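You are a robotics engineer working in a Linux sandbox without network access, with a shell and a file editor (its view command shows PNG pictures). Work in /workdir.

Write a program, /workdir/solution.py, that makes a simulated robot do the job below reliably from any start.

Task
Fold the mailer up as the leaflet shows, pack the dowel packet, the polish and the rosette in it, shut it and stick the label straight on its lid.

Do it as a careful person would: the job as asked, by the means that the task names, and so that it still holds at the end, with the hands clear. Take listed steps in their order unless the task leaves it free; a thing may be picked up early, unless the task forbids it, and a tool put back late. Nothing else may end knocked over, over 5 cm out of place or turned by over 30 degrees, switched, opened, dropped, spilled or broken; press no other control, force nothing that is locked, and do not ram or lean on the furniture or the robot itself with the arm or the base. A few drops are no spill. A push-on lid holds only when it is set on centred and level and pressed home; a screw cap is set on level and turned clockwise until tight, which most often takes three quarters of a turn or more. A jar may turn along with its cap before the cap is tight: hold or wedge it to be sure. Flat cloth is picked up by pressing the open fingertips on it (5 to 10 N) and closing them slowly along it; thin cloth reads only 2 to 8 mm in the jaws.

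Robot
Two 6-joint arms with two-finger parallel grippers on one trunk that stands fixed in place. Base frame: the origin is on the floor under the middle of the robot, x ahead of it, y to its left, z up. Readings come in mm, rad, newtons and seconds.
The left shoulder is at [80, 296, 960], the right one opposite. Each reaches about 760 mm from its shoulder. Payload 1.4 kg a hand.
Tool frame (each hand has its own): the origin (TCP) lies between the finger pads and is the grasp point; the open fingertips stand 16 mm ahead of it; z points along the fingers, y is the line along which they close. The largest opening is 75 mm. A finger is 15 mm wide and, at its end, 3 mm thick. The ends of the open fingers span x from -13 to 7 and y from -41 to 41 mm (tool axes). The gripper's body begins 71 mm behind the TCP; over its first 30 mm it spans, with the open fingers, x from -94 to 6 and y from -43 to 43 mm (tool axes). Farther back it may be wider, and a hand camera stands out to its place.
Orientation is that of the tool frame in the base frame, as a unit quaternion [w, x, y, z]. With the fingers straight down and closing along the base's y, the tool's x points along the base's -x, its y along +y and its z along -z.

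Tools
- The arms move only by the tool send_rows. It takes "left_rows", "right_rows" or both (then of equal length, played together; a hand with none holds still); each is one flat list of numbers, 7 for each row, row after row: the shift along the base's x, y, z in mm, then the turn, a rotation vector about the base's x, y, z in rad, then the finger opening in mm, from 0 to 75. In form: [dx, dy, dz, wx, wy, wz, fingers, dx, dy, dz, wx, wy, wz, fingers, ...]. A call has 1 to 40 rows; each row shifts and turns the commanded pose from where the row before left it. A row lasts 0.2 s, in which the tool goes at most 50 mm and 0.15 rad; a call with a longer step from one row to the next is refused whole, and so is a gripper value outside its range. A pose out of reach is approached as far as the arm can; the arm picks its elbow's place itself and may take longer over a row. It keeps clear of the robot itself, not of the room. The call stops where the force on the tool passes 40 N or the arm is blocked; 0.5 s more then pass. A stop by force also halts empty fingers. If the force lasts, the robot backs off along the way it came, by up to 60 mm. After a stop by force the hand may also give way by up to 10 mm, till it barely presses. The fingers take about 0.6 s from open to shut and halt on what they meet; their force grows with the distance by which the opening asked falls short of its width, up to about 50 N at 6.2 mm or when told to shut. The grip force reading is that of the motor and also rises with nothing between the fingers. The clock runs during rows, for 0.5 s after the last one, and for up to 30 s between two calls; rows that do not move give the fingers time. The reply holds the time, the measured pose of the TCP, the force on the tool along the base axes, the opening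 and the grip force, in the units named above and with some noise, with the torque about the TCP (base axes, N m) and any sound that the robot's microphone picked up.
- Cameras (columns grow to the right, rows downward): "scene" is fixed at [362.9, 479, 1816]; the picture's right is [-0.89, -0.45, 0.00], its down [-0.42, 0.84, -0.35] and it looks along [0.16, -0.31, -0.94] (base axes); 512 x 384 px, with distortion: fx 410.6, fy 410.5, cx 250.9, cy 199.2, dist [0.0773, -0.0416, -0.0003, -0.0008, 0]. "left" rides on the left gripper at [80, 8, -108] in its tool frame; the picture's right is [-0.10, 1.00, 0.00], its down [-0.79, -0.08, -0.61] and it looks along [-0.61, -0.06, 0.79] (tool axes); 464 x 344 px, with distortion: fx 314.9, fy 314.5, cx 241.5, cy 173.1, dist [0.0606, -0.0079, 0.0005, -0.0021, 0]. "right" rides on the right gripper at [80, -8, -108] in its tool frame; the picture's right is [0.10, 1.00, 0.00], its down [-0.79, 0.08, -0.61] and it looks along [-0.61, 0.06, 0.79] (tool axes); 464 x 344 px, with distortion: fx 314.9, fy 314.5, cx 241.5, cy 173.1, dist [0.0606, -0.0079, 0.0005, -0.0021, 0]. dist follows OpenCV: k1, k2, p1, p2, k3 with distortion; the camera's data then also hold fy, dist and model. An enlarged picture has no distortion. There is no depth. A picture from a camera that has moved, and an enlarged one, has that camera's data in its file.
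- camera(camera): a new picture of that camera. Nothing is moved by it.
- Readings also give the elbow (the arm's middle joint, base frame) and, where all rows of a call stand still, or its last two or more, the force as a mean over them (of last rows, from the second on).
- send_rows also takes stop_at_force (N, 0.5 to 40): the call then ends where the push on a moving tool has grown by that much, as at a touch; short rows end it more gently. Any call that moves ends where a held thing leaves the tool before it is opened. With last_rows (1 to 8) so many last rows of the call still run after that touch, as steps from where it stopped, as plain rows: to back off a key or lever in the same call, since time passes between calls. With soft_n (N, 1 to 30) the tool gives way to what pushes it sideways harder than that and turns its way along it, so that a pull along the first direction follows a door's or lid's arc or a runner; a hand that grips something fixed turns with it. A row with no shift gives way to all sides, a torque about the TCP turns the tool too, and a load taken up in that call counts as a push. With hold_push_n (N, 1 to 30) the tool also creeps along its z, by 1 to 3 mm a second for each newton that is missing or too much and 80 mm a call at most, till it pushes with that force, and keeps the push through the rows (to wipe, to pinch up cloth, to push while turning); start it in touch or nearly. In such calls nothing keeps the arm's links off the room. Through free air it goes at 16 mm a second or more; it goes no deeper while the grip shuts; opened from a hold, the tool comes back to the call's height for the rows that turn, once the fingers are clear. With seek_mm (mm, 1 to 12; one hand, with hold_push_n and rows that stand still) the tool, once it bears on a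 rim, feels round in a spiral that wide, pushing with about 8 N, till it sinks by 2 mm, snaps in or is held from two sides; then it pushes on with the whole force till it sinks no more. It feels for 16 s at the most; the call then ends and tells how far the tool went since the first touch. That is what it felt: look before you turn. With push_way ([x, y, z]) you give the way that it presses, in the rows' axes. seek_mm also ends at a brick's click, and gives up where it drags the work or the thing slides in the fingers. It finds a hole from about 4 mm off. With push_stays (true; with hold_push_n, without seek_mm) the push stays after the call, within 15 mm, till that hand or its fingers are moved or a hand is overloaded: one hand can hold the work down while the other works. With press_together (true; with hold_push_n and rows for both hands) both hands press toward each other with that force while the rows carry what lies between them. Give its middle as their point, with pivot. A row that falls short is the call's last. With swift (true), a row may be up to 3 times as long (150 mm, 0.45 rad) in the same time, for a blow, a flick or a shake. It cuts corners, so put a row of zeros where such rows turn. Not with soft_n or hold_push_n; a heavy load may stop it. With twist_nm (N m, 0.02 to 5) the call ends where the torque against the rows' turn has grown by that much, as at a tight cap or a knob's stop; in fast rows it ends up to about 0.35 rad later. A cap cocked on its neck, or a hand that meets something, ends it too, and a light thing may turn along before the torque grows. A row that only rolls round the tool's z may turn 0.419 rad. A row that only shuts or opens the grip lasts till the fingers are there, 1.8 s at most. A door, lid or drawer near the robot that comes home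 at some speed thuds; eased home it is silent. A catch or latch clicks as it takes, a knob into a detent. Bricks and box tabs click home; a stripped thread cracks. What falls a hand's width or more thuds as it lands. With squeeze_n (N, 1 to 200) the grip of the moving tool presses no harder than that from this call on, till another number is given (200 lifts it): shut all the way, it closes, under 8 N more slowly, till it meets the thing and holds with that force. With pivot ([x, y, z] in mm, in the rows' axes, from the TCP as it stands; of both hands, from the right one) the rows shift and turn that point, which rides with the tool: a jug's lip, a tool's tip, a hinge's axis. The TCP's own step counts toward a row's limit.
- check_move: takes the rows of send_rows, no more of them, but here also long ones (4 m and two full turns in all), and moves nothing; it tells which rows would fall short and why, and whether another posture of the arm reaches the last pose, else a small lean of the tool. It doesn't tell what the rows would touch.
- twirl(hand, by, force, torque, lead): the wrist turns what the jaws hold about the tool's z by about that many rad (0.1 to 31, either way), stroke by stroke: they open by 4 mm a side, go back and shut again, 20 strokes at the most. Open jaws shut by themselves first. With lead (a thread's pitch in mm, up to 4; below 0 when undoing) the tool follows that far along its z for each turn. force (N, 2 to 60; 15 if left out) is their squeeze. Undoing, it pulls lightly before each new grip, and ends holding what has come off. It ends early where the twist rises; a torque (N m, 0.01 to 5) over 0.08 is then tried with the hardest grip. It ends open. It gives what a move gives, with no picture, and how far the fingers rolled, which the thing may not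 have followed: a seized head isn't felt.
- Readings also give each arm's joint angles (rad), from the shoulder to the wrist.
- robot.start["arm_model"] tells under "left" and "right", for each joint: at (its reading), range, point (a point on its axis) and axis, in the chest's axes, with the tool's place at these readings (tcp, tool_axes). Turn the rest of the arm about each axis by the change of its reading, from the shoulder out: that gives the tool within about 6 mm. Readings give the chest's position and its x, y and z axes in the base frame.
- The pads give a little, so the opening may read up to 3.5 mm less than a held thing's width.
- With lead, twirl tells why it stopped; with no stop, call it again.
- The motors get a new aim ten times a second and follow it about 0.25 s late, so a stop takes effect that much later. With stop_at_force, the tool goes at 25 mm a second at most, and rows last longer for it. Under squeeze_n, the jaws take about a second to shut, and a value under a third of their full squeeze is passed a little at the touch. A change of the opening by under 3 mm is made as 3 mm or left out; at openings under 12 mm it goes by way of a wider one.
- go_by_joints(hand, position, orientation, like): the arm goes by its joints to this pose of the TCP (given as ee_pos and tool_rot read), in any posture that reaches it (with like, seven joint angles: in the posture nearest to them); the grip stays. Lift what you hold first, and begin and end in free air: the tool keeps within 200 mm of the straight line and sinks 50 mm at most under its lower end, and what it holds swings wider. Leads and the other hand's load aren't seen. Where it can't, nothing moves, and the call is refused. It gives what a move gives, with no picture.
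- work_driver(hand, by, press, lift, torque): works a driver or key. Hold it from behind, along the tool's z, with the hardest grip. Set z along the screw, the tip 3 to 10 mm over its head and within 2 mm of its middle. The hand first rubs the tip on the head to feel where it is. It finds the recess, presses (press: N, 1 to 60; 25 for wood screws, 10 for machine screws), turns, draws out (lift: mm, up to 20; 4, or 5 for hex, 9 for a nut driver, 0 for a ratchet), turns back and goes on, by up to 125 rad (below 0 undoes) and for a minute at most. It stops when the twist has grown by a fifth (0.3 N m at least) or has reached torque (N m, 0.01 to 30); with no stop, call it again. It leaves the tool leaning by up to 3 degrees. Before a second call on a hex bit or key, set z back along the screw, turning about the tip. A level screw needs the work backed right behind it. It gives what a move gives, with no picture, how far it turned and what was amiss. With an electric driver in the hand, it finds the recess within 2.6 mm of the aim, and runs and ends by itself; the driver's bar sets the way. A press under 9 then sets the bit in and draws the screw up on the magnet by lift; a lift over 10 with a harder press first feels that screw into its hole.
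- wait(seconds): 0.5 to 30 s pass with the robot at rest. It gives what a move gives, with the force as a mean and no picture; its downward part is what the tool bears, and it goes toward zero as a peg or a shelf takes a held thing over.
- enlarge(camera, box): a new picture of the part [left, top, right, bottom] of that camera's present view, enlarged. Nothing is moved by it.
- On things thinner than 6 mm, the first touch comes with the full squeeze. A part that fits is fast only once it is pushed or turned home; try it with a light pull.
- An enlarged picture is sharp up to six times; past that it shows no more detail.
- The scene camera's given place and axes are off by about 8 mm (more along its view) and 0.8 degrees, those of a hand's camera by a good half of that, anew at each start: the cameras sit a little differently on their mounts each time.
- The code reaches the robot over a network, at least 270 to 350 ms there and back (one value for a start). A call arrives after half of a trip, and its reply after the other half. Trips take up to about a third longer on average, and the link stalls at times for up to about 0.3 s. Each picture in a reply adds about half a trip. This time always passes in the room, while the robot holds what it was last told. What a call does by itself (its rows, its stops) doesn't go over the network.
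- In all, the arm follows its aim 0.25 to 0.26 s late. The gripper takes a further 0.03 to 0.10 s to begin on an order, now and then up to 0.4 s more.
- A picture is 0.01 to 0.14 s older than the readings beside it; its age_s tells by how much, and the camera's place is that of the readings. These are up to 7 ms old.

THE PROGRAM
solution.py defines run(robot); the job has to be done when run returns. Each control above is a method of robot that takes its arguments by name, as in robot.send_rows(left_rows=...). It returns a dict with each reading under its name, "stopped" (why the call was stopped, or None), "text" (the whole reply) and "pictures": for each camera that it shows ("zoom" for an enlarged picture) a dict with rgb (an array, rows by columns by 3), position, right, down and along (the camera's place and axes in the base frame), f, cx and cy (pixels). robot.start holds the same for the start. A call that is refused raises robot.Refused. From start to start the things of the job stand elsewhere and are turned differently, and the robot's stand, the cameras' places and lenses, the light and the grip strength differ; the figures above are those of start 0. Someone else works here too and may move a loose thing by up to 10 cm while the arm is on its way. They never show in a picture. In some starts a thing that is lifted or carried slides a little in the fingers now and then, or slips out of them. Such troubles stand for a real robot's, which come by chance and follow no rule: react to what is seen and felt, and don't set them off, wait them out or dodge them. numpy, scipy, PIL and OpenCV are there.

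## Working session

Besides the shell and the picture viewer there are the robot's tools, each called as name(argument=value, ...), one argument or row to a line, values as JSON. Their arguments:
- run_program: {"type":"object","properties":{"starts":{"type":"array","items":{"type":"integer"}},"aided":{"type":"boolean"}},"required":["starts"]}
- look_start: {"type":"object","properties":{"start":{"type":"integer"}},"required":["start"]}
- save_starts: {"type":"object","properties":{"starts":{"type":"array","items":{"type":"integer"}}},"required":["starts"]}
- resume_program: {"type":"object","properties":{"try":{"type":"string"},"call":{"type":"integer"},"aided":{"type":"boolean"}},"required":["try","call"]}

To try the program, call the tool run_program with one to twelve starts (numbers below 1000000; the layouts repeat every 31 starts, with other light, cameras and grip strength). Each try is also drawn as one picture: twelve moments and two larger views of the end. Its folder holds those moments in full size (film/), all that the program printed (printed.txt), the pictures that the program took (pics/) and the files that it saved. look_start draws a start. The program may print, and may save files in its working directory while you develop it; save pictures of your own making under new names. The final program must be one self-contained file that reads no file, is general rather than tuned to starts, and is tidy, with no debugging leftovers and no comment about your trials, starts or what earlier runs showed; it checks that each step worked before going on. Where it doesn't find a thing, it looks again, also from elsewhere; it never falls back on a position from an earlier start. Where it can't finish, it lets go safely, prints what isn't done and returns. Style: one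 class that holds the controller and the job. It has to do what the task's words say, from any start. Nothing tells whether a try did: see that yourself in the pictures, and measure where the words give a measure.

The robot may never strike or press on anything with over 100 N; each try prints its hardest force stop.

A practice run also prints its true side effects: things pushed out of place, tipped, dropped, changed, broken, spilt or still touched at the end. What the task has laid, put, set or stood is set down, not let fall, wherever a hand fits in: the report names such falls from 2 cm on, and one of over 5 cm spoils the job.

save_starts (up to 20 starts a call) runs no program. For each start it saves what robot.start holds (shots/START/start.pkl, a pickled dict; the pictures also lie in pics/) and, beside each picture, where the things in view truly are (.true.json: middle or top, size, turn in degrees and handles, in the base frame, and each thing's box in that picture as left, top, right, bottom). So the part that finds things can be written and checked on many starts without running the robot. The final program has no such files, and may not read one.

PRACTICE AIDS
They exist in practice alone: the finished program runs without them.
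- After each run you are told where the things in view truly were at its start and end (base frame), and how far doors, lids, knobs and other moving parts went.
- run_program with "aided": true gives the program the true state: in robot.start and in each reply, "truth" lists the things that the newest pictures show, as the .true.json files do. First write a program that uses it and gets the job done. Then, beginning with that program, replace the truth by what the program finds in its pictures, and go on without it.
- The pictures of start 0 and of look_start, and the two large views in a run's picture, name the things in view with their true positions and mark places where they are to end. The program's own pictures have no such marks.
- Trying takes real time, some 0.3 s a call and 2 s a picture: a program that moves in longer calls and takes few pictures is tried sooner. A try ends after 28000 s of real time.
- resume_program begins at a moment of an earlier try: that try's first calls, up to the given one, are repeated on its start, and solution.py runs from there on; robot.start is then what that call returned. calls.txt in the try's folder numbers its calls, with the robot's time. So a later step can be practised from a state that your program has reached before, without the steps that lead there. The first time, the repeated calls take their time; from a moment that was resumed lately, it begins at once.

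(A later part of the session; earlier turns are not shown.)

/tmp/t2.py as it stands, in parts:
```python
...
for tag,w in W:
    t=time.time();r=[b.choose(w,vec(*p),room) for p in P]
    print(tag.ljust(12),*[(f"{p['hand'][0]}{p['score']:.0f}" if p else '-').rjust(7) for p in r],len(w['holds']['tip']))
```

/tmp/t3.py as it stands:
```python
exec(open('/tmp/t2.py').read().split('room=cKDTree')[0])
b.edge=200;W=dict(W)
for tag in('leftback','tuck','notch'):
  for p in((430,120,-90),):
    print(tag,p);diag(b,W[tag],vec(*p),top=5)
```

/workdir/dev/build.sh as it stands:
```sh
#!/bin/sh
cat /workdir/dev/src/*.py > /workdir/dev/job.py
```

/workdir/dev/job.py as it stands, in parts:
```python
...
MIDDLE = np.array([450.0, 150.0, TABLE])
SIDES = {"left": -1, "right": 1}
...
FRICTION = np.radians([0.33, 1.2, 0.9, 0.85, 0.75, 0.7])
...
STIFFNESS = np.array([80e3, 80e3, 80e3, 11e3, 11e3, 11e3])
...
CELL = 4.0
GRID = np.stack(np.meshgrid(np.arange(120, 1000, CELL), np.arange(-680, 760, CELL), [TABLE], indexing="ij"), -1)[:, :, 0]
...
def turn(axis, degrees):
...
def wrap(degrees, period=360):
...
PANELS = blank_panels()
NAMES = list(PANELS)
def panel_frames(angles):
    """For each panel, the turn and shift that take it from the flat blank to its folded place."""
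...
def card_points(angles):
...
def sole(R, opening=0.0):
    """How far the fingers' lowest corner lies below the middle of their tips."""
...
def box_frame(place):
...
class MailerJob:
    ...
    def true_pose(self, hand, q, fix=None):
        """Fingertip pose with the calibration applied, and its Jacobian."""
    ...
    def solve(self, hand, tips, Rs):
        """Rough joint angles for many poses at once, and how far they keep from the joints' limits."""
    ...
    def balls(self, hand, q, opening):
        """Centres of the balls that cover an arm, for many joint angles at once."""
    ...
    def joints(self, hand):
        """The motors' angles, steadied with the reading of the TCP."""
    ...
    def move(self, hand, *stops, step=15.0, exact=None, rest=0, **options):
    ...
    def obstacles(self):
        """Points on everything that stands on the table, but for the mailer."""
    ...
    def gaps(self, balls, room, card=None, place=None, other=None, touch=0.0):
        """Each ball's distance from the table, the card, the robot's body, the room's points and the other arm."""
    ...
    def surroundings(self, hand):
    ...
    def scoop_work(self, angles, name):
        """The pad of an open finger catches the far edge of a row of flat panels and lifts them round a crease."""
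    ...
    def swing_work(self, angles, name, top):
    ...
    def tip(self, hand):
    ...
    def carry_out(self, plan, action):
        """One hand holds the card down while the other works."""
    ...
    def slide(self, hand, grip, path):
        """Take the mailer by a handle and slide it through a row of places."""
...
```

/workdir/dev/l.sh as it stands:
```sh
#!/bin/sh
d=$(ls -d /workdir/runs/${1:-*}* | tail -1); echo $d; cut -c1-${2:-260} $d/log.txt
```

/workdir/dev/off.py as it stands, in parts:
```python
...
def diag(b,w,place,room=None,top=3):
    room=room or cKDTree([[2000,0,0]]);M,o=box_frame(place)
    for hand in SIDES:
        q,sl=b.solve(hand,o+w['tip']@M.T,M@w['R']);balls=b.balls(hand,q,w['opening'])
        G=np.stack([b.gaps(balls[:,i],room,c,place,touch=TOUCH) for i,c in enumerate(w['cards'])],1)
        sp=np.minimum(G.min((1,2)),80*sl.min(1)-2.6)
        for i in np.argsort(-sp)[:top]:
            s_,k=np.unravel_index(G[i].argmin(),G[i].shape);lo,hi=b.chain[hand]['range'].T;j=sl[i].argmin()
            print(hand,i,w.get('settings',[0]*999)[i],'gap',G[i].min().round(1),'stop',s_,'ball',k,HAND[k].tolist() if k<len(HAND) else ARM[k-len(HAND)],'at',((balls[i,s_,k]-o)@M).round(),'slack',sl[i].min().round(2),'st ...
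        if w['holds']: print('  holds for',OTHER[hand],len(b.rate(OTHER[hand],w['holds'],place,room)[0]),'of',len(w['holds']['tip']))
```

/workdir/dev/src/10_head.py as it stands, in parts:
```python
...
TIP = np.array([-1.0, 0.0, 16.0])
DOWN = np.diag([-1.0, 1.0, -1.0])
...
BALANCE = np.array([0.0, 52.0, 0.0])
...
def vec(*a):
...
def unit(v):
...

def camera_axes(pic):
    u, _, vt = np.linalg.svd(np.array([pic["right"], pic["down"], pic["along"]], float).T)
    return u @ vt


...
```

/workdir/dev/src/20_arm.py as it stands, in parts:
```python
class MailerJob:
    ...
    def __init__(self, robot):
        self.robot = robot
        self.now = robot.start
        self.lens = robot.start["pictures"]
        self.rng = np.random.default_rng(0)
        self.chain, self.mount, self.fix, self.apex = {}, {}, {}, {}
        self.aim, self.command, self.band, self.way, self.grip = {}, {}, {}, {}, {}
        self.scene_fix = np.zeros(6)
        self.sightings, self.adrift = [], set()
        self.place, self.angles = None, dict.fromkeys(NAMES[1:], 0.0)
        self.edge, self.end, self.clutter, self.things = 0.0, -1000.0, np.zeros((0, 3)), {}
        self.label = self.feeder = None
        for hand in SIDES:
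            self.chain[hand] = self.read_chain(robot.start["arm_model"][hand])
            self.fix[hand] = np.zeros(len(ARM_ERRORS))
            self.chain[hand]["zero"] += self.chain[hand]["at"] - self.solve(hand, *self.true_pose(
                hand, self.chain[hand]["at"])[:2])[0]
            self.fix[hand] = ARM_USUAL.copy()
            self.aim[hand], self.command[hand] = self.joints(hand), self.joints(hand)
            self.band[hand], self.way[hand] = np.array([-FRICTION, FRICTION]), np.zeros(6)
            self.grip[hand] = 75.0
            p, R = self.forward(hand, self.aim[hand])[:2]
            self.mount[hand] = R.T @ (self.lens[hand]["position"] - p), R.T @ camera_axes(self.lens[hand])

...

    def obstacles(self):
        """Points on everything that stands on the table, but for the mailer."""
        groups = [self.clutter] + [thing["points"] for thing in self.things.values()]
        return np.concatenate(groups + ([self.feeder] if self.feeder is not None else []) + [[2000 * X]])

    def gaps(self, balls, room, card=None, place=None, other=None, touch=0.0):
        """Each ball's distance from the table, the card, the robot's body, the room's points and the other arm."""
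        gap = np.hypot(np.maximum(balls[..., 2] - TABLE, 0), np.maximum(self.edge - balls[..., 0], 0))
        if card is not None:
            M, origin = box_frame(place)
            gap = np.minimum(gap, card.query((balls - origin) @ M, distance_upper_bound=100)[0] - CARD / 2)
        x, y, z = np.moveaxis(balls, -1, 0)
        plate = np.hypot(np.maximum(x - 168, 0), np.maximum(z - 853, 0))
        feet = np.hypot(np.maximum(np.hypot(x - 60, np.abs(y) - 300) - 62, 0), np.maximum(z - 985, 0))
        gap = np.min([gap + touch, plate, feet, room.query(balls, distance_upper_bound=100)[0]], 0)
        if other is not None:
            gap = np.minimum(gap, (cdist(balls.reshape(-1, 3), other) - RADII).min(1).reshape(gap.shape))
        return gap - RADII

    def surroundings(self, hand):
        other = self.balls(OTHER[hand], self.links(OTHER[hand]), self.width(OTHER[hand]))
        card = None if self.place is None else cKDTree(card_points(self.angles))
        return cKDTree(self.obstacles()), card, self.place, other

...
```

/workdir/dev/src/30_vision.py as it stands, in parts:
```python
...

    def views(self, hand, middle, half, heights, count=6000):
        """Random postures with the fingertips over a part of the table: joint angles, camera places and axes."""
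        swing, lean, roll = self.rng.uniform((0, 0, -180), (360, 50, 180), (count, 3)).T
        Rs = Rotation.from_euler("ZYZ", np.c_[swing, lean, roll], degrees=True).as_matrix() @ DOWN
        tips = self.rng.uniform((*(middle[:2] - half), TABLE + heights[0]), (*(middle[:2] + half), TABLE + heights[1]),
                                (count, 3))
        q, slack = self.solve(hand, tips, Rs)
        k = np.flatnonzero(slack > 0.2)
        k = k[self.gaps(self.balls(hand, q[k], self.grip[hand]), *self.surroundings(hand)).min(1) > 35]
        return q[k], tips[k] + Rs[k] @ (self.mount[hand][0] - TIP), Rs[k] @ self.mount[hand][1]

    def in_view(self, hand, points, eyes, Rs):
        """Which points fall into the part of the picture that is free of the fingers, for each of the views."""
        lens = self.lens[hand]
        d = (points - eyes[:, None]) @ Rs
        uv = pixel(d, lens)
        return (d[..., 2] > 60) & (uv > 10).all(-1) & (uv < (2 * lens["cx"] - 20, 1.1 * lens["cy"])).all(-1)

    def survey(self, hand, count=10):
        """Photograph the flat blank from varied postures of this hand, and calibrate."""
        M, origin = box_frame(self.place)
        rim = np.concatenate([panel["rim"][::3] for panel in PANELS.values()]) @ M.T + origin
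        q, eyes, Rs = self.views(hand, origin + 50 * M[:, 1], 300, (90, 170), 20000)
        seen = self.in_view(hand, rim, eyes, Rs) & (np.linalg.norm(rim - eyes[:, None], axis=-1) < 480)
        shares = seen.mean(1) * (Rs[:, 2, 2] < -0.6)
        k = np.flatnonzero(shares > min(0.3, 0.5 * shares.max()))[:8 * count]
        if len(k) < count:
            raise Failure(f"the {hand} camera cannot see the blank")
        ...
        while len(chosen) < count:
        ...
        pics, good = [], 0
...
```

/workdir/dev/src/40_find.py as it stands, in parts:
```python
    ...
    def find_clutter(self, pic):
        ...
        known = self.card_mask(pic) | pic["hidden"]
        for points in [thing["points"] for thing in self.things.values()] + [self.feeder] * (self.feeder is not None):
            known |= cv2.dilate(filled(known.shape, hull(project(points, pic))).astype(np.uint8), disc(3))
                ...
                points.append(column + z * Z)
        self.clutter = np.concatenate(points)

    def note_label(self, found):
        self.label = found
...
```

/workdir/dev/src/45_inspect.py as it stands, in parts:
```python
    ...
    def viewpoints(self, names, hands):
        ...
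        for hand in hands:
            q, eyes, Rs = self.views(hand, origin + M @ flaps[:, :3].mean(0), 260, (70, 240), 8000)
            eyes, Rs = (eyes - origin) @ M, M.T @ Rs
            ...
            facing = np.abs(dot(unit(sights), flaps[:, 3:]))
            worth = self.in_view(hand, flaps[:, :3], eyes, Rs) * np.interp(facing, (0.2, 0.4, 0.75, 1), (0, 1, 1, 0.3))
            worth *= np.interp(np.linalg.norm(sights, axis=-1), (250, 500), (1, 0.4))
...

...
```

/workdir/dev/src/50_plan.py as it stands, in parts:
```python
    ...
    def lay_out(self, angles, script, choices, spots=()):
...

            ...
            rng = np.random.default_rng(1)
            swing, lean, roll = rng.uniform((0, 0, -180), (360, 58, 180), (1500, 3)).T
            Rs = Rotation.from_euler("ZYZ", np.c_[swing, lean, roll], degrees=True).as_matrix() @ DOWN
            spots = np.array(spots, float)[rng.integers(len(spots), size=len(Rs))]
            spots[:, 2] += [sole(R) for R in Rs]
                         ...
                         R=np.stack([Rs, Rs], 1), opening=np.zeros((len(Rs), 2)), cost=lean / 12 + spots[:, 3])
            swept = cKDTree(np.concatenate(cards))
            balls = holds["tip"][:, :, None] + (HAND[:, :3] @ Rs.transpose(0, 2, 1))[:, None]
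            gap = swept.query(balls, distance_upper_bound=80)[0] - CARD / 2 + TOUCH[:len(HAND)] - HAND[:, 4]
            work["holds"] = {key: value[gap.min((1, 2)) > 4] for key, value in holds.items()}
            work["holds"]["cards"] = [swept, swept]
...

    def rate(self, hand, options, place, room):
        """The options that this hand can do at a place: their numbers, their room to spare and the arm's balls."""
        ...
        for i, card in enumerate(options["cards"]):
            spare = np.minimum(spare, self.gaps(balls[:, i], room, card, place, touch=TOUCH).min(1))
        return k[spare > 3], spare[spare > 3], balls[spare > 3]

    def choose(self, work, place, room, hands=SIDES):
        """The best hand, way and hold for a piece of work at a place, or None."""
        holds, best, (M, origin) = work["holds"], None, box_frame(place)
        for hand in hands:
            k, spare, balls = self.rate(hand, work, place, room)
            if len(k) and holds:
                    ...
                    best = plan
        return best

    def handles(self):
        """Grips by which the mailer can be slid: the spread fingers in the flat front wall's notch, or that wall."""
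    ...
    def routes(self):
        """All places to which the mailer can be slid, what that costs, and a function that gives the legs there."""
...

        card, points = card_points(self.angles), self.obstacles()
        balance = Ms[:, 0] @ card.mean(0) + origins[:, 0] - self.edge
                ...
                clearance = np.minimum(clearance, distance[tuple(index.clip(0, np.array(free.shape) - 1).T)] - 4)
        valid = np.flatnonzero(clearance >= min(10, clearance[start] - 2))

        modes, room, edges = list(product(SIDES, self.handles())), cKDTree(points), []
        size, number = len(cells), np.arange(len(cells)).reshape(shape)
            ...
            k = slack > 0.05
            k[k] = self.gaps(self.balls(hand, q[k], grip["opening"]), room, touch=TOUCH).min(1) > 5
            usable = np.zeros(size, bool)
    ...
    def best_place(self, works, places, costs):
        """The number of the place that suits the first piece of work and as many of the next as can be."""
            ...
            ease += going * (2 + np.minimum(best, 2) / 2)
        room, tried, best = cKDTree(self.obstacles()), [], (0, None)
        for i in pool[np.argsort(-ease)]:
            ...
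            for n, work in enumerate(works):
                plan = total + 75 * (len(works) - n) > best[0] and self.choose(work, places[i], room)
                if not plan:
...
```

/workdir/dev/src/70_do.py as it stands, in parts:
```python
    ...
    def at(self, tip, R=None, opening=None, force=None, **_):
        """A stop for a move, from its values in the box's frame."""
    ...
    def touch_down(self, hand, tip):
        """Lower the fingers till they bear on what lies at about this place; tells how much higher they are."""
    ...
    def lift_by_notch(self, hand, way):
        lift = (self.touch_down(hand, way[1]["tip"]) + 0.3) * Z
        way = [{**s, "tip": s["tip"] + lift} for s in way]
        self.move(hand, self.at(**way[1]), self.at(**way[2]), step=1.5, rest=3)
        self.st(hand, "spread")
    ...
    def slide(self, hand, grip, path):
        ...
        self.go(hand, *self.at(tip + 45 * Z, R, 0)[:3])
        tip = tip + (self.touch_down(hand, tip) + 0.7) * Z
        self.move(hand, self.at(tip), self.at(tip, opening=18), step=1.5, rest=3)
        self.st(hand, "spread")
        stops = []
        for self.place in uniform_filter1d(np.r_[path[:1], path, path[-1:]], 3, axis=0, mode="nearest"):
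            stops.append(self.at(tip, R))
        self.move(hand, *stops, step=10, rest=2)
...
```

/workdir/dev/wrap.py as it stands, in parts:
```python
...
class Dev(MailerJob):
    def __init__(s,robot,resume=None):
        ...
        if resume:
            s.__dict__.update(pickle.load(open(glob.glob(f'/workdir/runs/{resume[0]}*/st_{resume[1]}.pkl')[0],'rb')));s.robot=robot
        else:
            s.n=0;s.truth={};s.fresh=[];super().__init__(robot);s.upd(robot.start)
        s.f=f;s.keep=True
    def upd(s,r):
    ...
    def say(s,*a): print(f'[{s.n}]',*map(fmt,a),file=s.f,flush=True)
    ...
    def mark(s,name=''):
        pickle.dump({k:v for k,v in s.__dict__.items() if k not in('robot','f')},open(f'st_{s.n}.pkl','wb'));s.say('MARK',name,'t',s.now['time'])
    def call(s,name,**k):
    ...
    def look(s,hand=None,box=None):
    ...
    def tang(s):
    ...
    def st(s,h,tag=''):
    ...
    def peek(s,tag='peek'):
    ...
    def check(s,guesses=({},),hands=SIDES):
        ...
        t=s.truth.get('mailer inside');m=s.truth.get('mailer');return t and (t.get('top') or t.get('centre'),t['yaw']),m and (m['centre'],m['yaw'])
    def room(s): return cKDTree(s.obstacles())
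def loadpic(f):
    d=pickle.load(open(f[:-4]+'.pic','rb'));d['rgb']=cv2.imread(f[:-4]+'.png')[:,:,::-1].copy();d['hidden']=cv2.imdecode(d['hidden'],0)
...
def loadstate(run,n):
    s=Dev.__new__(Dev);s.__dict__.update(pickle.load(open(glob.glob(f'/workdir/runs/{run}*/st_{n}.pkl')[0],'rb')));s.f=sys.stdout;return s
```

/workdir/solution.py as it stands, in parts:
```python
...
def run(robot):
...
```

View /workdir/pics/a.png

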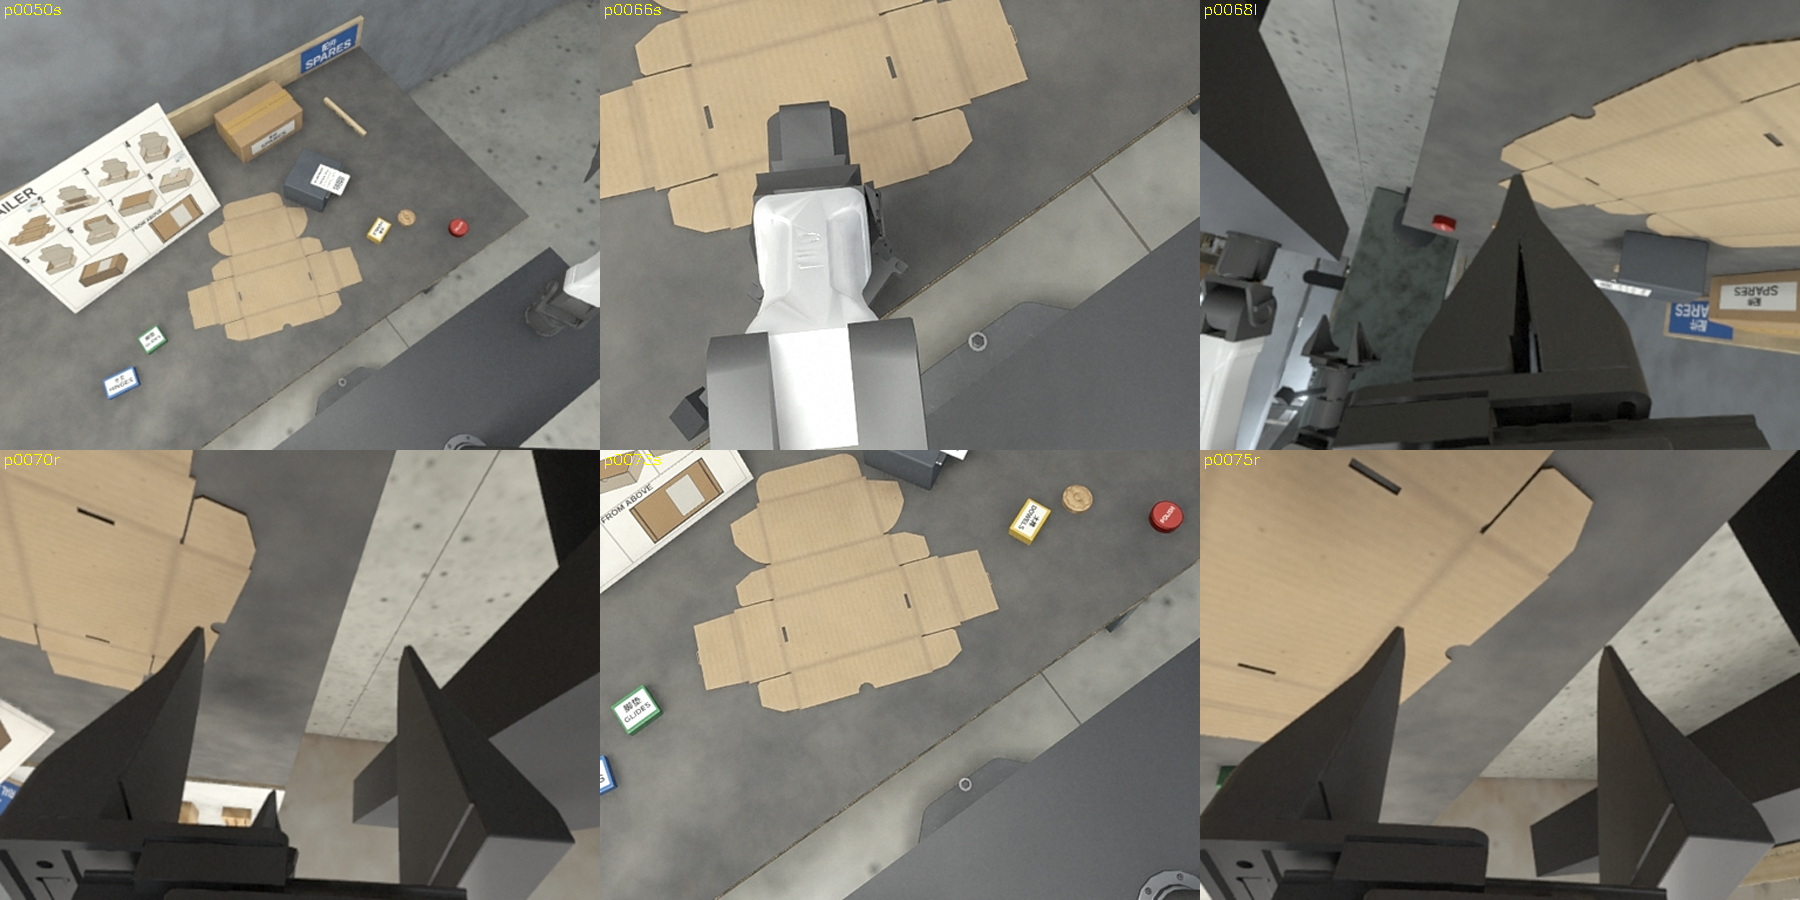

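```bash
cd /workdir; python3 - <<'EOF'
p='dev/src/70_do.py';s=open(p).read()
s=s.replace('''        tip = tip + (self.touch_down(hand, tip) + 0.7) * Z
        self.move(hand, self.at(tip), self.at(tip, opening=18), step=1.5, rest=3)
''','''        tip = tip + self.touch_down(hand, tip) * Z
        self.move(hand, self.at(tip, force=-3 * Z), self.at(tip, None, 18, -3 * Z), step=1.5, rest=3)
''').replace("stops.append(self.at(tip, R))","stops.append(self.at(tip, R, force=-2 * Z))")
s=s.replace('''        lift = (self.touch_down(hand, way[1]["tip"]) + 0.3) * Z
        way = [{**s, "tip": s["tip"] + lift} for s in way]
        self.move(hand, self.at(**way[1]), self.at(**way[2]), step=1.5, rest=3)''','''        lift = self.touch_down(hand, way[1]["tip"]) * Z
        way = [{**s, "tip": s["tip"] + lift} for s in way]
        self.move(hand, *(self.at(**{**s, "force": -3 * Z}) for s in way[1:3]), step=1.5, rest=3)''')
open(p,'w').write(s)
p='dev/src/30_vision.py';s=open(p).read()
a=s.index('    def views(');b=s.index('    def in_view')
s=s[:a]+'''    def views(self, hand, target, spread, distances, count=4000):
        """Random postures whose camera looks at about a point: joint angles, camera places and axes."""
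        place, axes = self.mount[hand]
        Rs = leaning(self.rng, 55, count)
        gaze = Rs @ axes @ unit(vec(0, -0.22, 1))
        eyes = target + self.rng.uniform(-spread, spread, (count, 3)) * [1, 1, 0]
        eyes -= gaze * self.rng.uniform(*distances, (count, 1))
        q, slack = self.solve(hand, eyes - Rs @ (place - TIP), Rs)
        k = np.flatnonzero((slack > 0.2) & (gaze[:, 2] < -0.5))
        k = k[self.gaps(self.balls(hand, q[k], self.grip[hand]), *self.surroundings(hand)).min(1) > 35]
        return q[k], eyes[k], Rs[k] @ axes

'''+s[b:]
s=s.replace('self.views(hand, origin + 50 * M[:, 1], 300, (90, 170), 20000)','self.views(hand, origin + M @ BALANCE, 90, (230, 400))')
open(p,'w').write(s)
p='dev/src/10_head.py';s=open(p).read()
s=s.replace('''def camera_axes''','''def leaning(rng, most, count):
    """Random axes of a hand that points down or leans by up to so much."""
    angles = rng.uniform((0, 0, -180), (360, most, 180), (count, 3))
    return Rotation.from_euler("ZYZ", angles, degrees=True).as_matrix() @ DOWN


def camera_axes''')
open(p,'w').write(s)
p='dev/src/45_inspect.py';s=open(p).read()
s=s.replace('origin + M @ flaps[:, :3].mean(0), 260, (70, 240), 8000)','origin + M @ flaps[:, :3].mean(0), 40, (250, 430), 2000)')
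s=s.replace('''np.interp(facing, (0.2, 0.4, 0.75, 1), (0, 1, 1, 0.3))''','''np.interp(facing, (0.2, 0.4, 0.75, 1), liking)''')
s=s.replace('''        for hand in hands:
            q, eyes''','''        liking = (0, 1, 1, 0.3) if names else (0, 0.5, 0.9, 1)
        for hand in hands:
            q, eyes''')
open(p,'w').write(s)
p='dev/src/50_plan.py';s=open(p).read()
s=s.replace('''            swing, lean, roll = rng.uniform((0, 0, -180), (360, 58, 180), (1500, 3)).T
            Rs = Rotation.from_euler("ZYZ", np.c_[swing, lean, roll], degrees=True).as_matrix() @ DOWN
''','''            Rs = leaning(rng, 58, 2500)
            lean = np.degrees(np.arccos(-Rs[:, 2, 2]))
''')
s=s.replace('{key: value[gap.min((1, 2)) > 4] for','{key: value[gap.min((1, 2)) > 4][:300] for')
open(p,'w').write(s)
EOF
sh dev/build.sh; cat > /tmp/t4.py <<'EOF'
import sys; sys.path.insert(0,'/workdir/dev')
from wrap import *
import cProfile,pstats
b=loadstate('036',50)
def f():
    A=dict(b.angles);works=[b.scoop_work(A,'back wall'),b.swing_work({**A,'back wall':14},'back wall',166)]
    places,costs,leg=b.routes();i=b.best_place(works,places,costs);print(places[i])
cProfile.run('f()','/tmp/p');pstats.Stats('/tmp/p').sort_stats('tottime').print_stats(12)
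EOF
python3 /tmp/t4.py | cut -c1-150; nproc; python3 -c "import scipy,numpy;print(scipy.__version__,numpy.__version__)"
```

```text
[50] best 141.5 2 40
[286.54708068 135.14369941 206.66752773]
Mon Dec 28 08:13:59 2026    /tmp/p

         461672 function calls (461611 primitive calls) in 40.152 seconds

   Ordered by: internal time
   List reduced from 363 to 12 due to restriction <12>

   ncalls  tottime  percall  cumtime  percall filename:lineno(function)
     1628   29.996    0.018   30.249    0.019 /workdir/dev/job.py:581(gaps)
        2    5.580    2.790    5.901    2.950 /workdir/dev/job.py:1101(lay_out)
        1    1.612    1.612    8.463    8.463 /workdir/dev/job.py:1173(routes)
    28350    0.557    0.000    0.557    0.000 {method 'reduce' of 'numpy.ufunc' objects}
      261    0.463    0.002    0.463    0.002 {built-in method scipy.spatial._distance_pybind.cdist_euclidean}
      256    0.433    0.002    0.716    0.003 /workdir/dev/job.py:396(solve)
      252    0.333    0.001    0.381    0.002 /workdir/dev/job.py:415(balls)
       77    0.113    0.001   25.143    0.327 /workdir/dev/job.py:1136(choose)
    13717    0.078    0.000    0.078    0.000 {Rodrigues}
    16800    0.078    0.000    0.098    0.000 /workdir/dev/job.py:301(<genexpr>)
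        4    0.051    0.013    0.051    0.013 {built-in method numpy._core._multiarray_umath.c_einsum}


2
1.16.1 2.3.5
```

```bash
cd /workdir; cat > /tmp/t5.py <<'EOF'
import sys; sys.path.insert(0,'/workdir/dev')
from wrap import *
b=loadstate('036',50)
P=card_points(b.angles);print(len(P));Q=np.random.default_rng(0).uniform((-200,-200,0),(200,250,200),(100000,3))
O=b.obstacles();Q2=Q+MIDDLE+vec(100,0,0)
for kw in({},dict(balanced_tree=False,compact_nodes=False),dict(leafsize=64),dict(leafsize=8)):
  for eps in(0,.05,.15):
    T=cKDTree(P,**kw);t=time.time();d=T.query(Q,distance_upper_bound=80,eps=eps)[0];t1=time.time()
    T=cKDTree(O,**kw);t2=time.time();T.query(Q2,distance_upper_bound=80,eps=eps);print(kw,eps,round(t1-t,3),round(t2-t1,3),round(time.time()-t2,3))
t=time.time();distance_transform_edt(np.random.rand(110,180,50)>.01);print(time.time()-t)
F=panel_frames(b.angles);t=time.time()
D={n:(distance_transform_edt(np.pad(PANELS[n]['map'][::4,::4]==0,80,constant_values=True))).astype(np.float32) for n in NAMES}
t=time.time();best=np.full(len(Q),1e4,np.float32);Q=Q.astype(np.float32)
for n,(R,s) in F.items():
    p=R.T.astype(np.float32)@Q.T-(s@R+np.r_[PANELS[n]['corner']-80,1.5]).astype(np.float32)[:,None]
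    d=D[n][p[1].astype(int).clip(0,D[n].shape[0]-1),p[0].astype(int).clip(0,D[n].shape[1]-1)];best=np.minimum(best,d*d+p[2]**2)
print(time.time()-t)
EOF
python3 /tmp/t5.py
```

```text
3283
{} 0 0.029 0.006 0.184
{} 0.05 0.025 0.006 0.172
{} 0.15 0.023 0.006 0.151
{'balanced_tree': False, 'compact_nodes': False} 0 0.025 0.003 0.095
{'balanced_tree': False, 'compact_nodes': False} 0.05 0.023 0.003 0.086
{'balanced_tree': False, 'compact_nodes': False} 0.15 0.02 0.003 0.078
{'leafsize': 64} 0 0.052 0.012 0.247
{'leafsize': 64} 0.05 0.029 0.005 0.181
{'leafsize': 64} 0.15 0.026 0.006 0.163
{'leafsize': 8} 0 0.03 0.007 0.266
{'leafsize': 8} 0.05 0.026 0.008 0.239
{'leafsize': 8} 0.15 0.024 0.007 0.209
0.12903356552124023
0.0240325927734375
```

```bash
cd /workdir; python3 - <<'EOF'
p='dev/src/20_arm.py';s=open(p).read()
a=s.index('    def obstacles(');b=s.index('        gap = np.hypot(np.maximum(balls[..., 2]')
s=s[:a]+'''    def map_room(self, without=None):
        """Work out how far each place over the table is from all that stands on it, but for the mailer."""
        groups = [thing["points"] for name, thing in self.things.items() if name != without]
        index = np.round((np.concatenate([self.clutter, self.feeder, *groups]) - GRID[0, 0]) / (2 * CELL)).astype(int)
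        free = np.ones((*GRID[::2, ::2].shape[:2], 64), bool)
        free[tuple(index[((index >= 0) & (index < free.shape)).all(1)].T)] = free[-1, -1, -1] = False
        self.room = 2 * CELL * distance_transform_edt(free).astype(np.float32) - 2

    def clearance(self, points):
        return map_coordinates(self.room, np.moveaxis(points - GRID[0, 0], -1, 0) / (2 * CELL), order=1, mode="nearest")

    def gaps(self, balls, card=None, place=None, other=None, touch=0.0):
        """Each ball's distance from the table, the card, the robot's body, the other things and the other arm."""
'''+s[b:]
s=s.replace('room.query(balls, distance_upper_bound=100)[0]','self.clearance(balls)').replace('return cKDTree(self.obstacles()), card,','return card,')
s=s.replace('''self.label = self.feeder = None
''','''self.label, self.feeder = None, np.zeros((0, 3))
        self.map_room()
''')
open(p,'w').write(s)
p='dev/src/40_find.py';s=open(p).read()
s=s.replace('(self.feeder is not None)','(len(self.feeder) > 0)').replace('''        self.clutter = np.concatenate(points)
''','''        self.clutter = np.concatenate(points)
        self.map_room()
''')
open(p,'w').write(s)
p='dev/src/50_plan.py';s=open(p).read()
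s=s.replace(', place, room',', place').replace('room, card, place','card, place').replace('places[i], room)','places[i])').replace('room, tried, best = cKDTree(self.obstacles()), [], (0, None)','tried, best = [], (0, None)')
a=s.index('        card, points = card_points');b=s.index('        valid = np.flat')
s=s[:a]+'''        card = card_points(self.angles)
        balance = Ms[:, 0] @ card.mean(0) + origins[:, 0] - self.edge
        clearance = np.minimum(balance - 20, 30)
        rim = np.concatenate([PANELS[name]["rim"] @ R.T + t for name, (R, t) in panel_frames(self.angles).items()])
        for point in rim[np.unique(np.round(rim / 20), axis=0, return_index=True)[1]]:
            points = Ms @ point + origins
            plate = np.hypot(np.maximum(points[:, 0] - 168, 0), np.maximum(np.abs(points[:, 2] - 843) - 20, 0))
            clearance = np.min([clearance, self.clearance(points) - 3, plate], 0)
'''+s[b:]
s=s.replace('modes, room, edges = list(product(SIDES, self.handles())), cKDTree(points), []','modes, edges = list(product(SIDES, self.handles())), []').replace('grip["opening"]), room, touch','grip["opening"]), touch')
open(p,'w').write(s)
p='dev/off.py';s=open(p).read()
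s=s.replace('room=room or cKDTree([[2000,0,0]]);','').replace('balls[:,i],room,','balls[:,i],').replace('place,room)','place)').replace('    return b\ndef diag','    b.map_room();return b\ndef diag')
open(p,'w').write(s)
p='dev/wrap.py';s=open(p).read()
s=s.replace("    def room(s): return cKDTree(s.obstacles())\n","")
s=s.replace("if k not in('robot','f')}","if k not in('robot','f','room')}")
s=s.replace("""'rb')));s.robot=robot
""","""'rb')));s.robot=robot
            if s.feeder is None: s.feeder=np.zeros((0,3))
            s.map_room()
""").replace("s.f=sys.stdout;return s","s.f=sys.stdout;s.map_room();return s")
open(p,'w').write(s)
EOF
sed -i 's/,room) for p/) for p/; s/^room=cKDTree.*/b.edge=200;b.things={};b.clutter=b.feeder=np.zeros((0,3));b.map_room()#CUT/' /tmp/t2.py; sed -i "s/split('room=cKDTree')/split('#CUT')/" /tmp/t3.py
sh dev/build.sh; python3 /tmp/t4.py | cut -c1-150 | head -14; sed -n '/^def mark/p' dev/wrap.py; grep -n "plate" dev/base.py dev/lib.py | head
```

```text
[50] best 139.8 2 40
[286.54708068 -14.85630059 -18.33247227]
Mon Dec 28 08:15:09 2026    /tmp/p

         504066 function calls (504005 primitive calls) in 28.802 seconds

   Ordered by: internal time
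   List reduced from 365 to 12 due to restriction <12>

   ncalls  tottime  percall  cumtime  percall filename:lineno(function)
     1672   19.086    0.011   19.745    0.012 /workdir/dev/job.py:588(gaps)
        2    5.598    2.799    5.915    2.957 /workdir/dev/job.py:1109(lay_out)
     1826    0.772    0.000    0.772    0.000 {built-in method scipy.ndimage._nd_image.geometric_transform}
        1    0.566    0.566    2.097    2.097 /workdir/dev/job.py:1181(routes)
```

```bash
cd /workdir; python3 - <<'EOF'
p='dev/src/50_plan.py';s=open(p).read()
s=s.replace('swept = cKDTree(np.concatenate(cards))','swept = cKDTree(np.unique(np.concatenate(cards).round(), axis=0))')
s=s.replace('''            plate = np.hypot(np.maximum(points[:, 0] - 168, 0), np.maximum(np.abs(points[:, 2] - 843) - 20, 0))
            clearance = np.min([clearance, self.clearance(points) - 3, plate], 0)''','''            clearance = np.minimum(clearance, self.clearance(points) - 3)''')
open(p,'w').write(s)
p='dev/src/20_arm.py';s=open(p).read()
s=s.replace('''        return map_coordinates(self.room, np.moveaxis(points - GRID[0, 0], -1, 0) / (2 * CELL), order=1, mode="nearest")
''','''        """How far points are from the robot's stand and from the things on the table."""
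        x, y, z = np.moveaxis(points, -1, 0)
        plate = np.hypot(np.maximum(x - 168, 0), np.maximum(z - 853, 0))
        feet = np.hypot(np.maximum(np.hypot(x - 60, np.abs(y) - 300) - 62, 0), np.maximum(z - 985, 0))
        index = np.moveaxis(points - GRID[0, 0], -1, 0) / (2 * CELL)
        return np.min([plate, feet, map_coordinates(self.room, index, order=1, mode="nearest")], 0)
''')
a=s.index('        x, y, z = np.moveaxis(balls');b=s.index('        if other is not None:')
s=s[:a]+'        gap = np.minimum(gap + touch, self.clearance(balls))\n'+s[b:]
open(p,'w').write(s)
EOF
sh dev/build.sh; python3 /tmp/t4.py | cut -c1-150 | head -14
cat > solution.py <<'EOF'
import sys; sys.path.insert(0,'/workdir/dev')
from wrap import *
def run(robot):
    b=Dev(robot,('036',50))
    try:
        t=time.time()
        A=dict(b.angles);works=[b.scoop_work(A,'back wall'),b.swing_work({**A,'back wall':14},'back wall',166)]
        places,costs,leg=b.routes();b.say('routes',len(places),time.time()-t)
        i=b.best_place(works,places,costs);b.say('best',places[i],costs[i],time.time()-t)
        for _ in range(1):
            hand,grip,path,last=leg(i);b.say(hand,grip['R'],path[-1],last)
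            b.slide(hand,grip,path);b.peek();b.check();b.mark()
        b.carry_out(b.choose(works[0],b.place),b.scoop)
        b.check([{'back wall':a} for a in (0,7,14,21)]);b.mark()
    except Exception: b.say(traceback.format_exc())
EOF
```

```text
[50] best 139.9 2 40
[436.54708068  45.14369941  11.66752773]
Mon Dec 28 08:15:39 2026    /tmp/p

         539572 function calls (539511 primitive calls) in 10.252 seconds

   Ordered by: internal time
   List reduced from 369 to 12 due to restriction <12>

   ncalls  tottime  percall  cumtime  percall filename:lineno(function)
     1598    4.503    0.003    5.098    0.003 /workdir/dev/job.py:593(gaps)
        2    1.648    0.824    2.018    1.009 /workdir/dev/job.py:1111(lay_out)
     1752    0.665    0.000    0.665    0.000 {built-in method scipy.ndimage._nd_image.geometric_transform}
      297    0.578    0.002    0.578    0.002 {built-in method scipy.spatial._distance_pybind.cdist_euclidean}
```

resume_program(
  try="036_start20",
  call=50,
  aided=true,
)

```text
start 20: the program ran to its end; ended at 274 s after 46 calls; force stops 0; side effects: none; picture: runs/037_start20/film.png
truly, at the start (base frame, mm): mailer middle [453.0, 93.0, 741.0], turned -108.0 degrees; dowel packet middle [427.0, -198.0, 750.0], turned 113.0 degrees; mailer inside top [456.0, 92.0, 743.0], turned -108.0 degrees; polish middle [323.0, -365.0, 749.0], turned -75.0 degrees; rosette middle [418.0, -281.0, 749.0], turned 3.0 degrees; label middle [587.0, -159.0, 815.0], turned -59.0 degrees; mailer right front ear middle [346.0, 10.0, 741.0], turned to -0.0 degrees (shut 90.0, open 0.0); mailer front wall middle [378.0, 117.0, 741.0], turned to 0.0 degrees (shut 90.0, open 0.0); mailer right outer wall middle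 [416.0, -21.0, 741.0], turned to -0.0 degrees (shut 90.0, open 0.0); mailer right wall top middle [407.0, -49.0, 741.0], turned to -0.0 degrees (shut 90.0, open 0.0); mailer right inner wall middle [398.0, -77.0, 741.0], turned to 0.0 degrees (shut 90.0, open 0.0); mailer left front ear middle [413.0, 224.0, 741.0], turned to -0.0 degrees (shut 90.0, open 0.0); mailer right back ear middle [492.0, -37.0, 741.0], turned to 0.0 degrees (shut 90.0, open 0.0); mailer back wall middle [527.0, 70.0, 741.0], turned to -0.0 degrees (shut 90.0, open 0.0); mailer left outer wall middle [489.0, 208.0, 741.0], turned to -0.0 degrees (shut 90.0, open 0.0); label feeder middle [624.0, -137.0, 777.0], turned -59.0 degrees
truly, at the end (base frame, mm): mailer middle [471.0, 67.0, 741.0], turned -23.0 degrees; dowel packet middle [427.0, -198.0, 750.0], turned 113.0 degrees; mailer inside top [473.0, 71.0, 743.0], turned -23.0 degrees; polish middle [323.0, -365.0, 749.0], turned -75.0 degrees; rosette middle [418.0, -281.0, 749.0], turned 3.0 degrees; label middle [587.0, -159.0, 815.0], turned -59.0 degrees; mailer front wall middle [441.0, -4.0, 742.0], turned to 0.0 degrees (shut 90.0, open 0.0); mailer back wall middle [502.0, 139.0, 742.0], turned to 0.7 degrees (shut 90.0, open 0.0); mailer left lid wing middle [440.0, 250.0, 742.0], turned to 1.3 degrees (shut 90.0, open 0.0); glide packet middle [500.0, 390.0, 750.0], turned -86.0 degrees; mailer right outer wall middle [582.0, 20.0, 742.0], turned to 0.0 degrees (shut 90.0, open 0.0); mailer left outer wall middle [361.0, 115.0, 742.0], turned to 0.0 degrees (shut 90.0, open 0.0); mailer right front ear middle [544.0, -47.0, 742.0], turned to 0.0 degrees (shut 90.0, open 0.0); mailer left front ear middle [338.0, 41.0, 742.0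], turned to 0.0 degrees (shut 90.0, open 0.0); mailer tuck flap middle [561.0, 276.0, 742.0], turned to 0.8 degrees (shut 90.0, open 0.0); mailer right back ear middle [605.0, 94.0, 742.0], turned to 0.0 degrees (shut 90.0, open 0.0)
truly, parts that move: mailer right front ear turns from 90 (shut) to 0 (open) degrees: -0 at the start, -0 to -0 on the way, 0 at the end; mailer front wall turns from 90 (shut) to 0 (open) degrees: 0 at the start, 0 to 0 on the way, 0 at the end; mailer right outer wall turns from 90 (shut) to 0 (open) degrees: -0 at the start, -0 to -0 on the way, 0 at the end; mailer right wall top turns from 90 (shut) to 0 (open) degrees: -0 at the start, -0 to -0 on the way, -0 at the end; mailer right inner wall turns from 90 (shut) to 0 (open) degrees: 0 at the start, 0 to 0 on the way, 0 at the end; mailer left front ear turns from 90 (shut) to 0 (open) degrees: -0 at the start, -0 to -0 on the way, 0 at the end; mailer right back ear turns from 90 (shut) to 0 (open) degrees: 0 at the start, 0 to 0 on the way, 0 at the end; mailer back wall turns from 90 (shut) to 0 (open) degrees: -0 at the start, -0 to 0.7 on the way, 0.7 at the end
```

```bash
cd /workdir; sh dev/l.sh;  python3 dev/mont.py - 'p*' 3 600
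```

```text
/workdir/runs/037_start20
[50] routes 2261 3.6
[50] best 139.9 2 40
[50] best [436.5, 45.1, 11.7] 700.9 9.9
[50] right [[0.0, -1.0, 0.0], [-1.0, 0.0, -0.1], [0.1, 0.0, -1.0]] [436.5, 45.1, 11.7] True
[58] spread r tipM [-3.3, -104.6, 0.1] err [-3.3, -0.6, -1.2] rerr 0.7 F [3.1, -0.8, 4.6] g 13.3
[59] slid r tipM [-13.6, -96.7, 0.5] err [-13.6, 7.3, -0.7] rerr 2.5 F [-6.1, 1.4, 4.7] g 17.7
[61] peek  | in ([473.0, 71.0, 743.0], -23.0)
[63] judge 1.7 289 0 0
[70] judge 95.3 278 0 0
[70] seen [471.7, 65.0, -24.2]  | true  (([473.0, 71.0, 743.0], -23.0), ([472.0, 68.0, 742.0], -23.0)) 26.9
[70] MARK  t 219.1
[70] plan left (1.5, -27, 12, -1) 12.7 [0.0, 0.0, 3.6] [-0.0, 0.2, -1.0] [1.0, -0.2, -0.0]
[77] hold r tipM [-4.3, -0.8, -0.3] err [-4.3, -0.8, -3.9] rerr 1.2 F [-0.1, 1.0, 12.0] g 0.0
[88] touch 3.4 l tipM [-24.7, 223.6, 6.0] err [2.3, 1.8, 2.8] rerr 0.6 F [0.9, 0.4, 4.4] g 69.8
[89] loaded l tipM [-26.3, 219.5, 5.2] err [0.7, 2.7, -1.3] rerr 0.3 F [0.2, 4.0, 2.9] g 70.1
[90] peek  | in ([473.0, 71.0, 743.0], -23.0)
[91] up l tipM [-32.0, 165.8, 116.0] err [-5.0, -12.8, -8.0] rerr 2.8 F [-1.1, 0.5, -0.3] g 70.1
[92] peek bw=0 l=-1 t=0 | in ([473.0, 71.0, 743.0], -23.0)
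[96] judge 67.2 326 103 154
[96] seen [468.9, 60.2, -23.9]  | true bw=0 lw=1 t=0 (([473.0, 71.0, 743.0], -23.0), ([471.0, 67.0, 741.0], -23.0)) 3.7
[96] MARK  t 273.4
/workdir/runs/037_start20 8
```

View /workdir/pics/a.png

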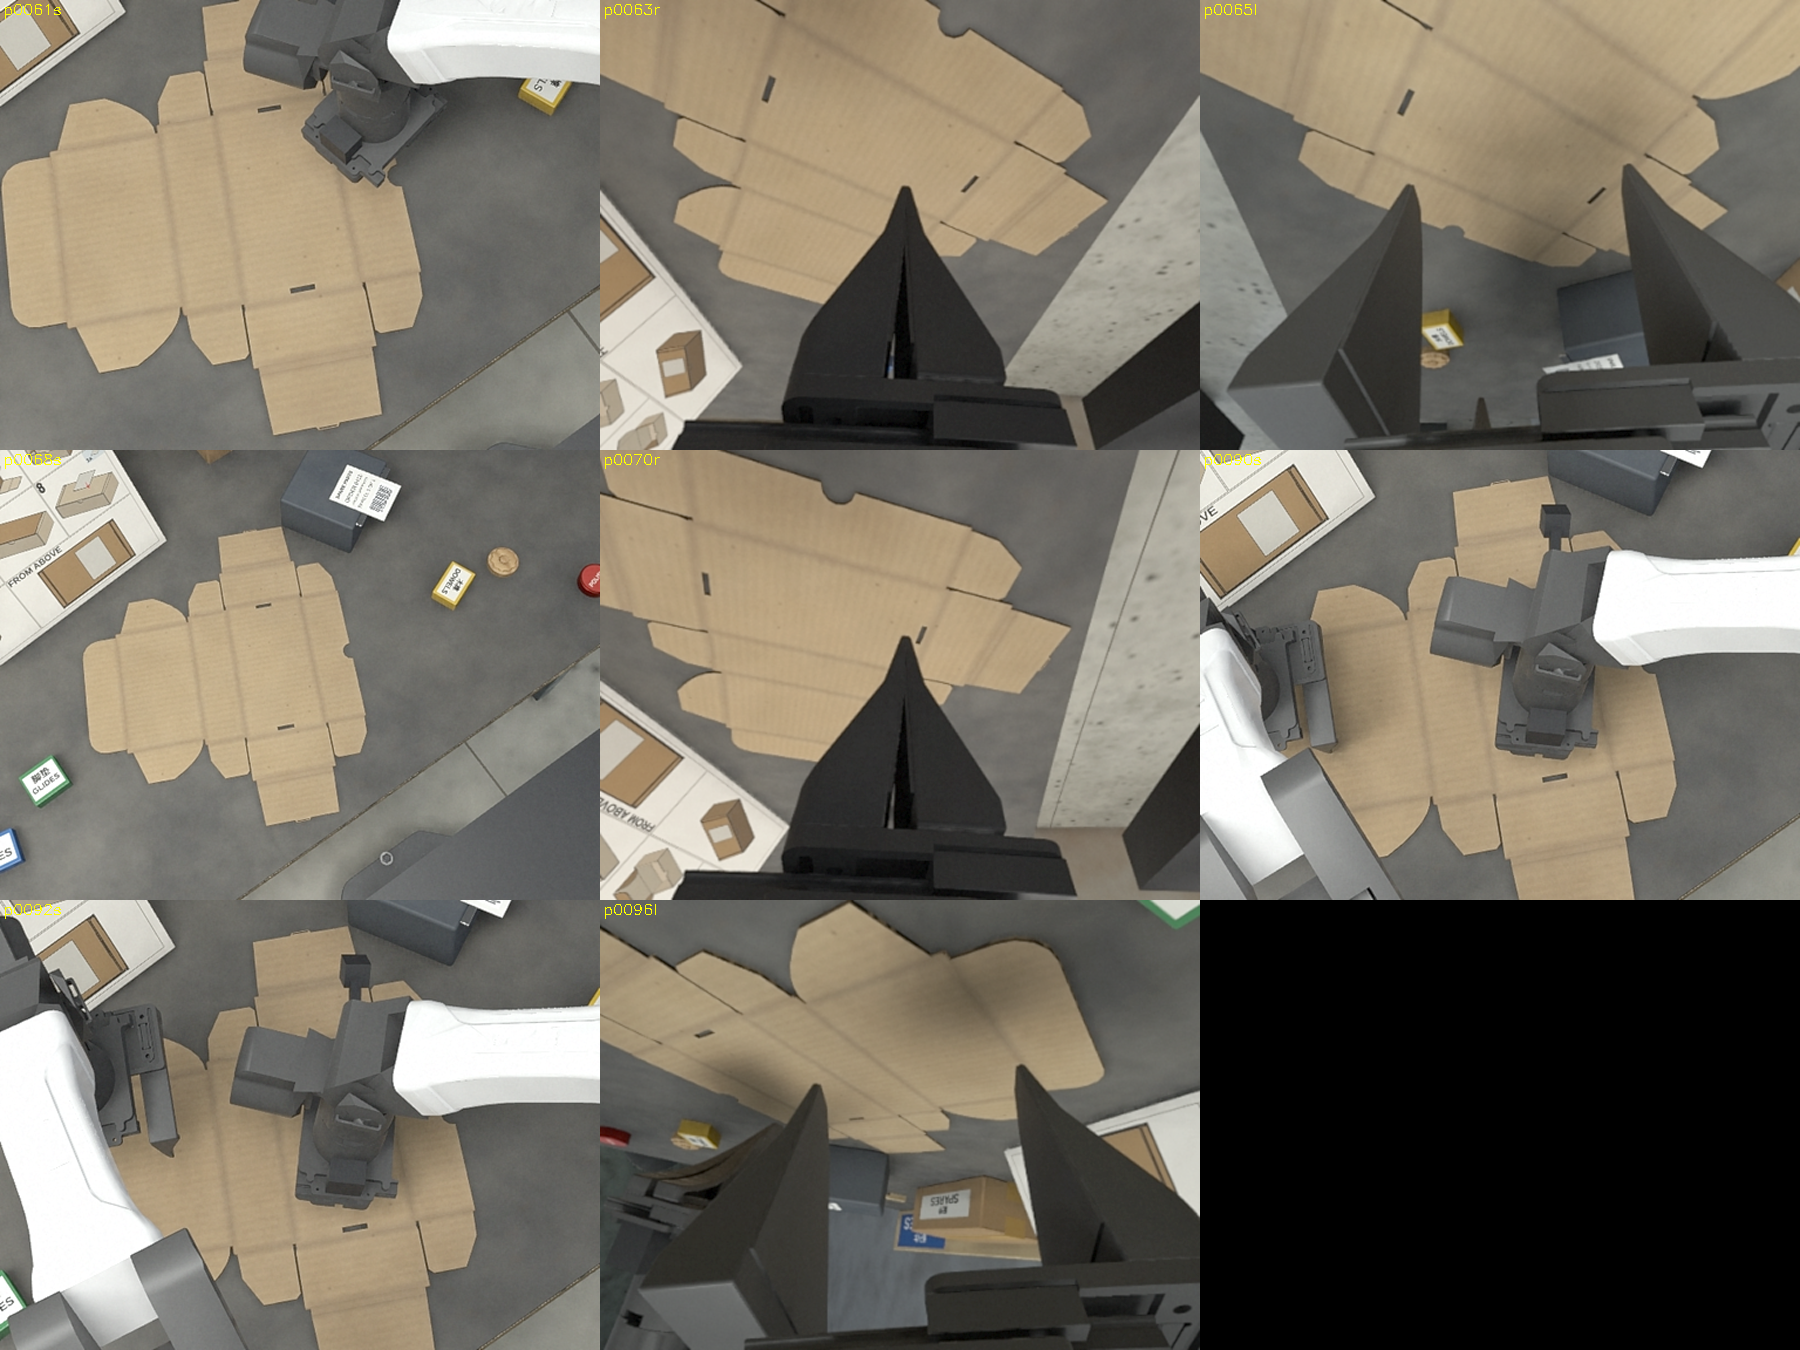

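```bash
cd /workdir; cat > dev/exp.py <<'EOF'
from wrap import *
def load(b,h):
    J=b.true_pose(h,b.joints(h))[2][:3];t=STIFFNESS*(b.command[h]-b.joints(h)-b.way[h]*FRICTION);w=1/(STIFFNESS*FRICTION)
    return np.linalg.lstsq(J.T*w[:,None],t*w,rcond=None)[0]@box_frame(b.place)[0]
EOF
cat > solution.py <<'EOF'
import sys; sys.path.insert(0,'/workdir/dev')
from exp import *
def run(robot):
    b=Dev(robot,('037',70))
    try:
        A=dict(b.angles);works=[b.scoop_work(A,'back wall'),b.swing_work({**A,'back wall':14},'back wall',166)]
        def scoop(hand,way):
            low=sole(way[1]['R'],70)*Z;way=[{**s,'tip':s['tip']+low} for s in way]
            b.move(hand,b.at(way[1]['tip']+7*Z),step=10,exact=.7)
            for f in (0,2,4,6,4):
                b.move(hand,b.at(way[1]['tip'],force=-f*Z),step=3,rest=1);b.st(hand,f'down {f}')
            lift=(b.tip(hand)[2]-way[1]['tip'][2])*Z;way=[{**s,'tip':s['tip']+lift} for s in way]
            P=5;push=-Y
            b.move(hand,b.at(way[2]['tip'],force=-3*Z+(P+1.5)*push),step=3,rest=2);b.st(hand,'loaded');b.look(hand)
            hinge=way[2]['tip']+200.1*push
            for a in (0,3,6,10,14,18,22,26,30,34,38):
                T=turn(X,a);b.move(hand,b.at(hinge-200.1*T@push,force=T@(P*push+min(a/20,1)*.67*Z)),step=5,rest=1);b.st(hand,a);b.say('load',load(b,hand)@T,'er',(b.tip(hand)-hinge)@T)
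                if a in(10,22,38): b.look(hand);b.say(b.tang())
            p=hinge-200.1*T@push
            b.move(hand,b.at(p),b.at(p+30*Y),step=8);b.peek()
        b.carry_out(b.choose(works[0],b.place),scoop)
        b.check([{'back wall':a} for a in (0,7,14,21)]);b.mark()
    except Exception: b.say(traceback.format_exc())
EOF
```

```text
(no output)
```

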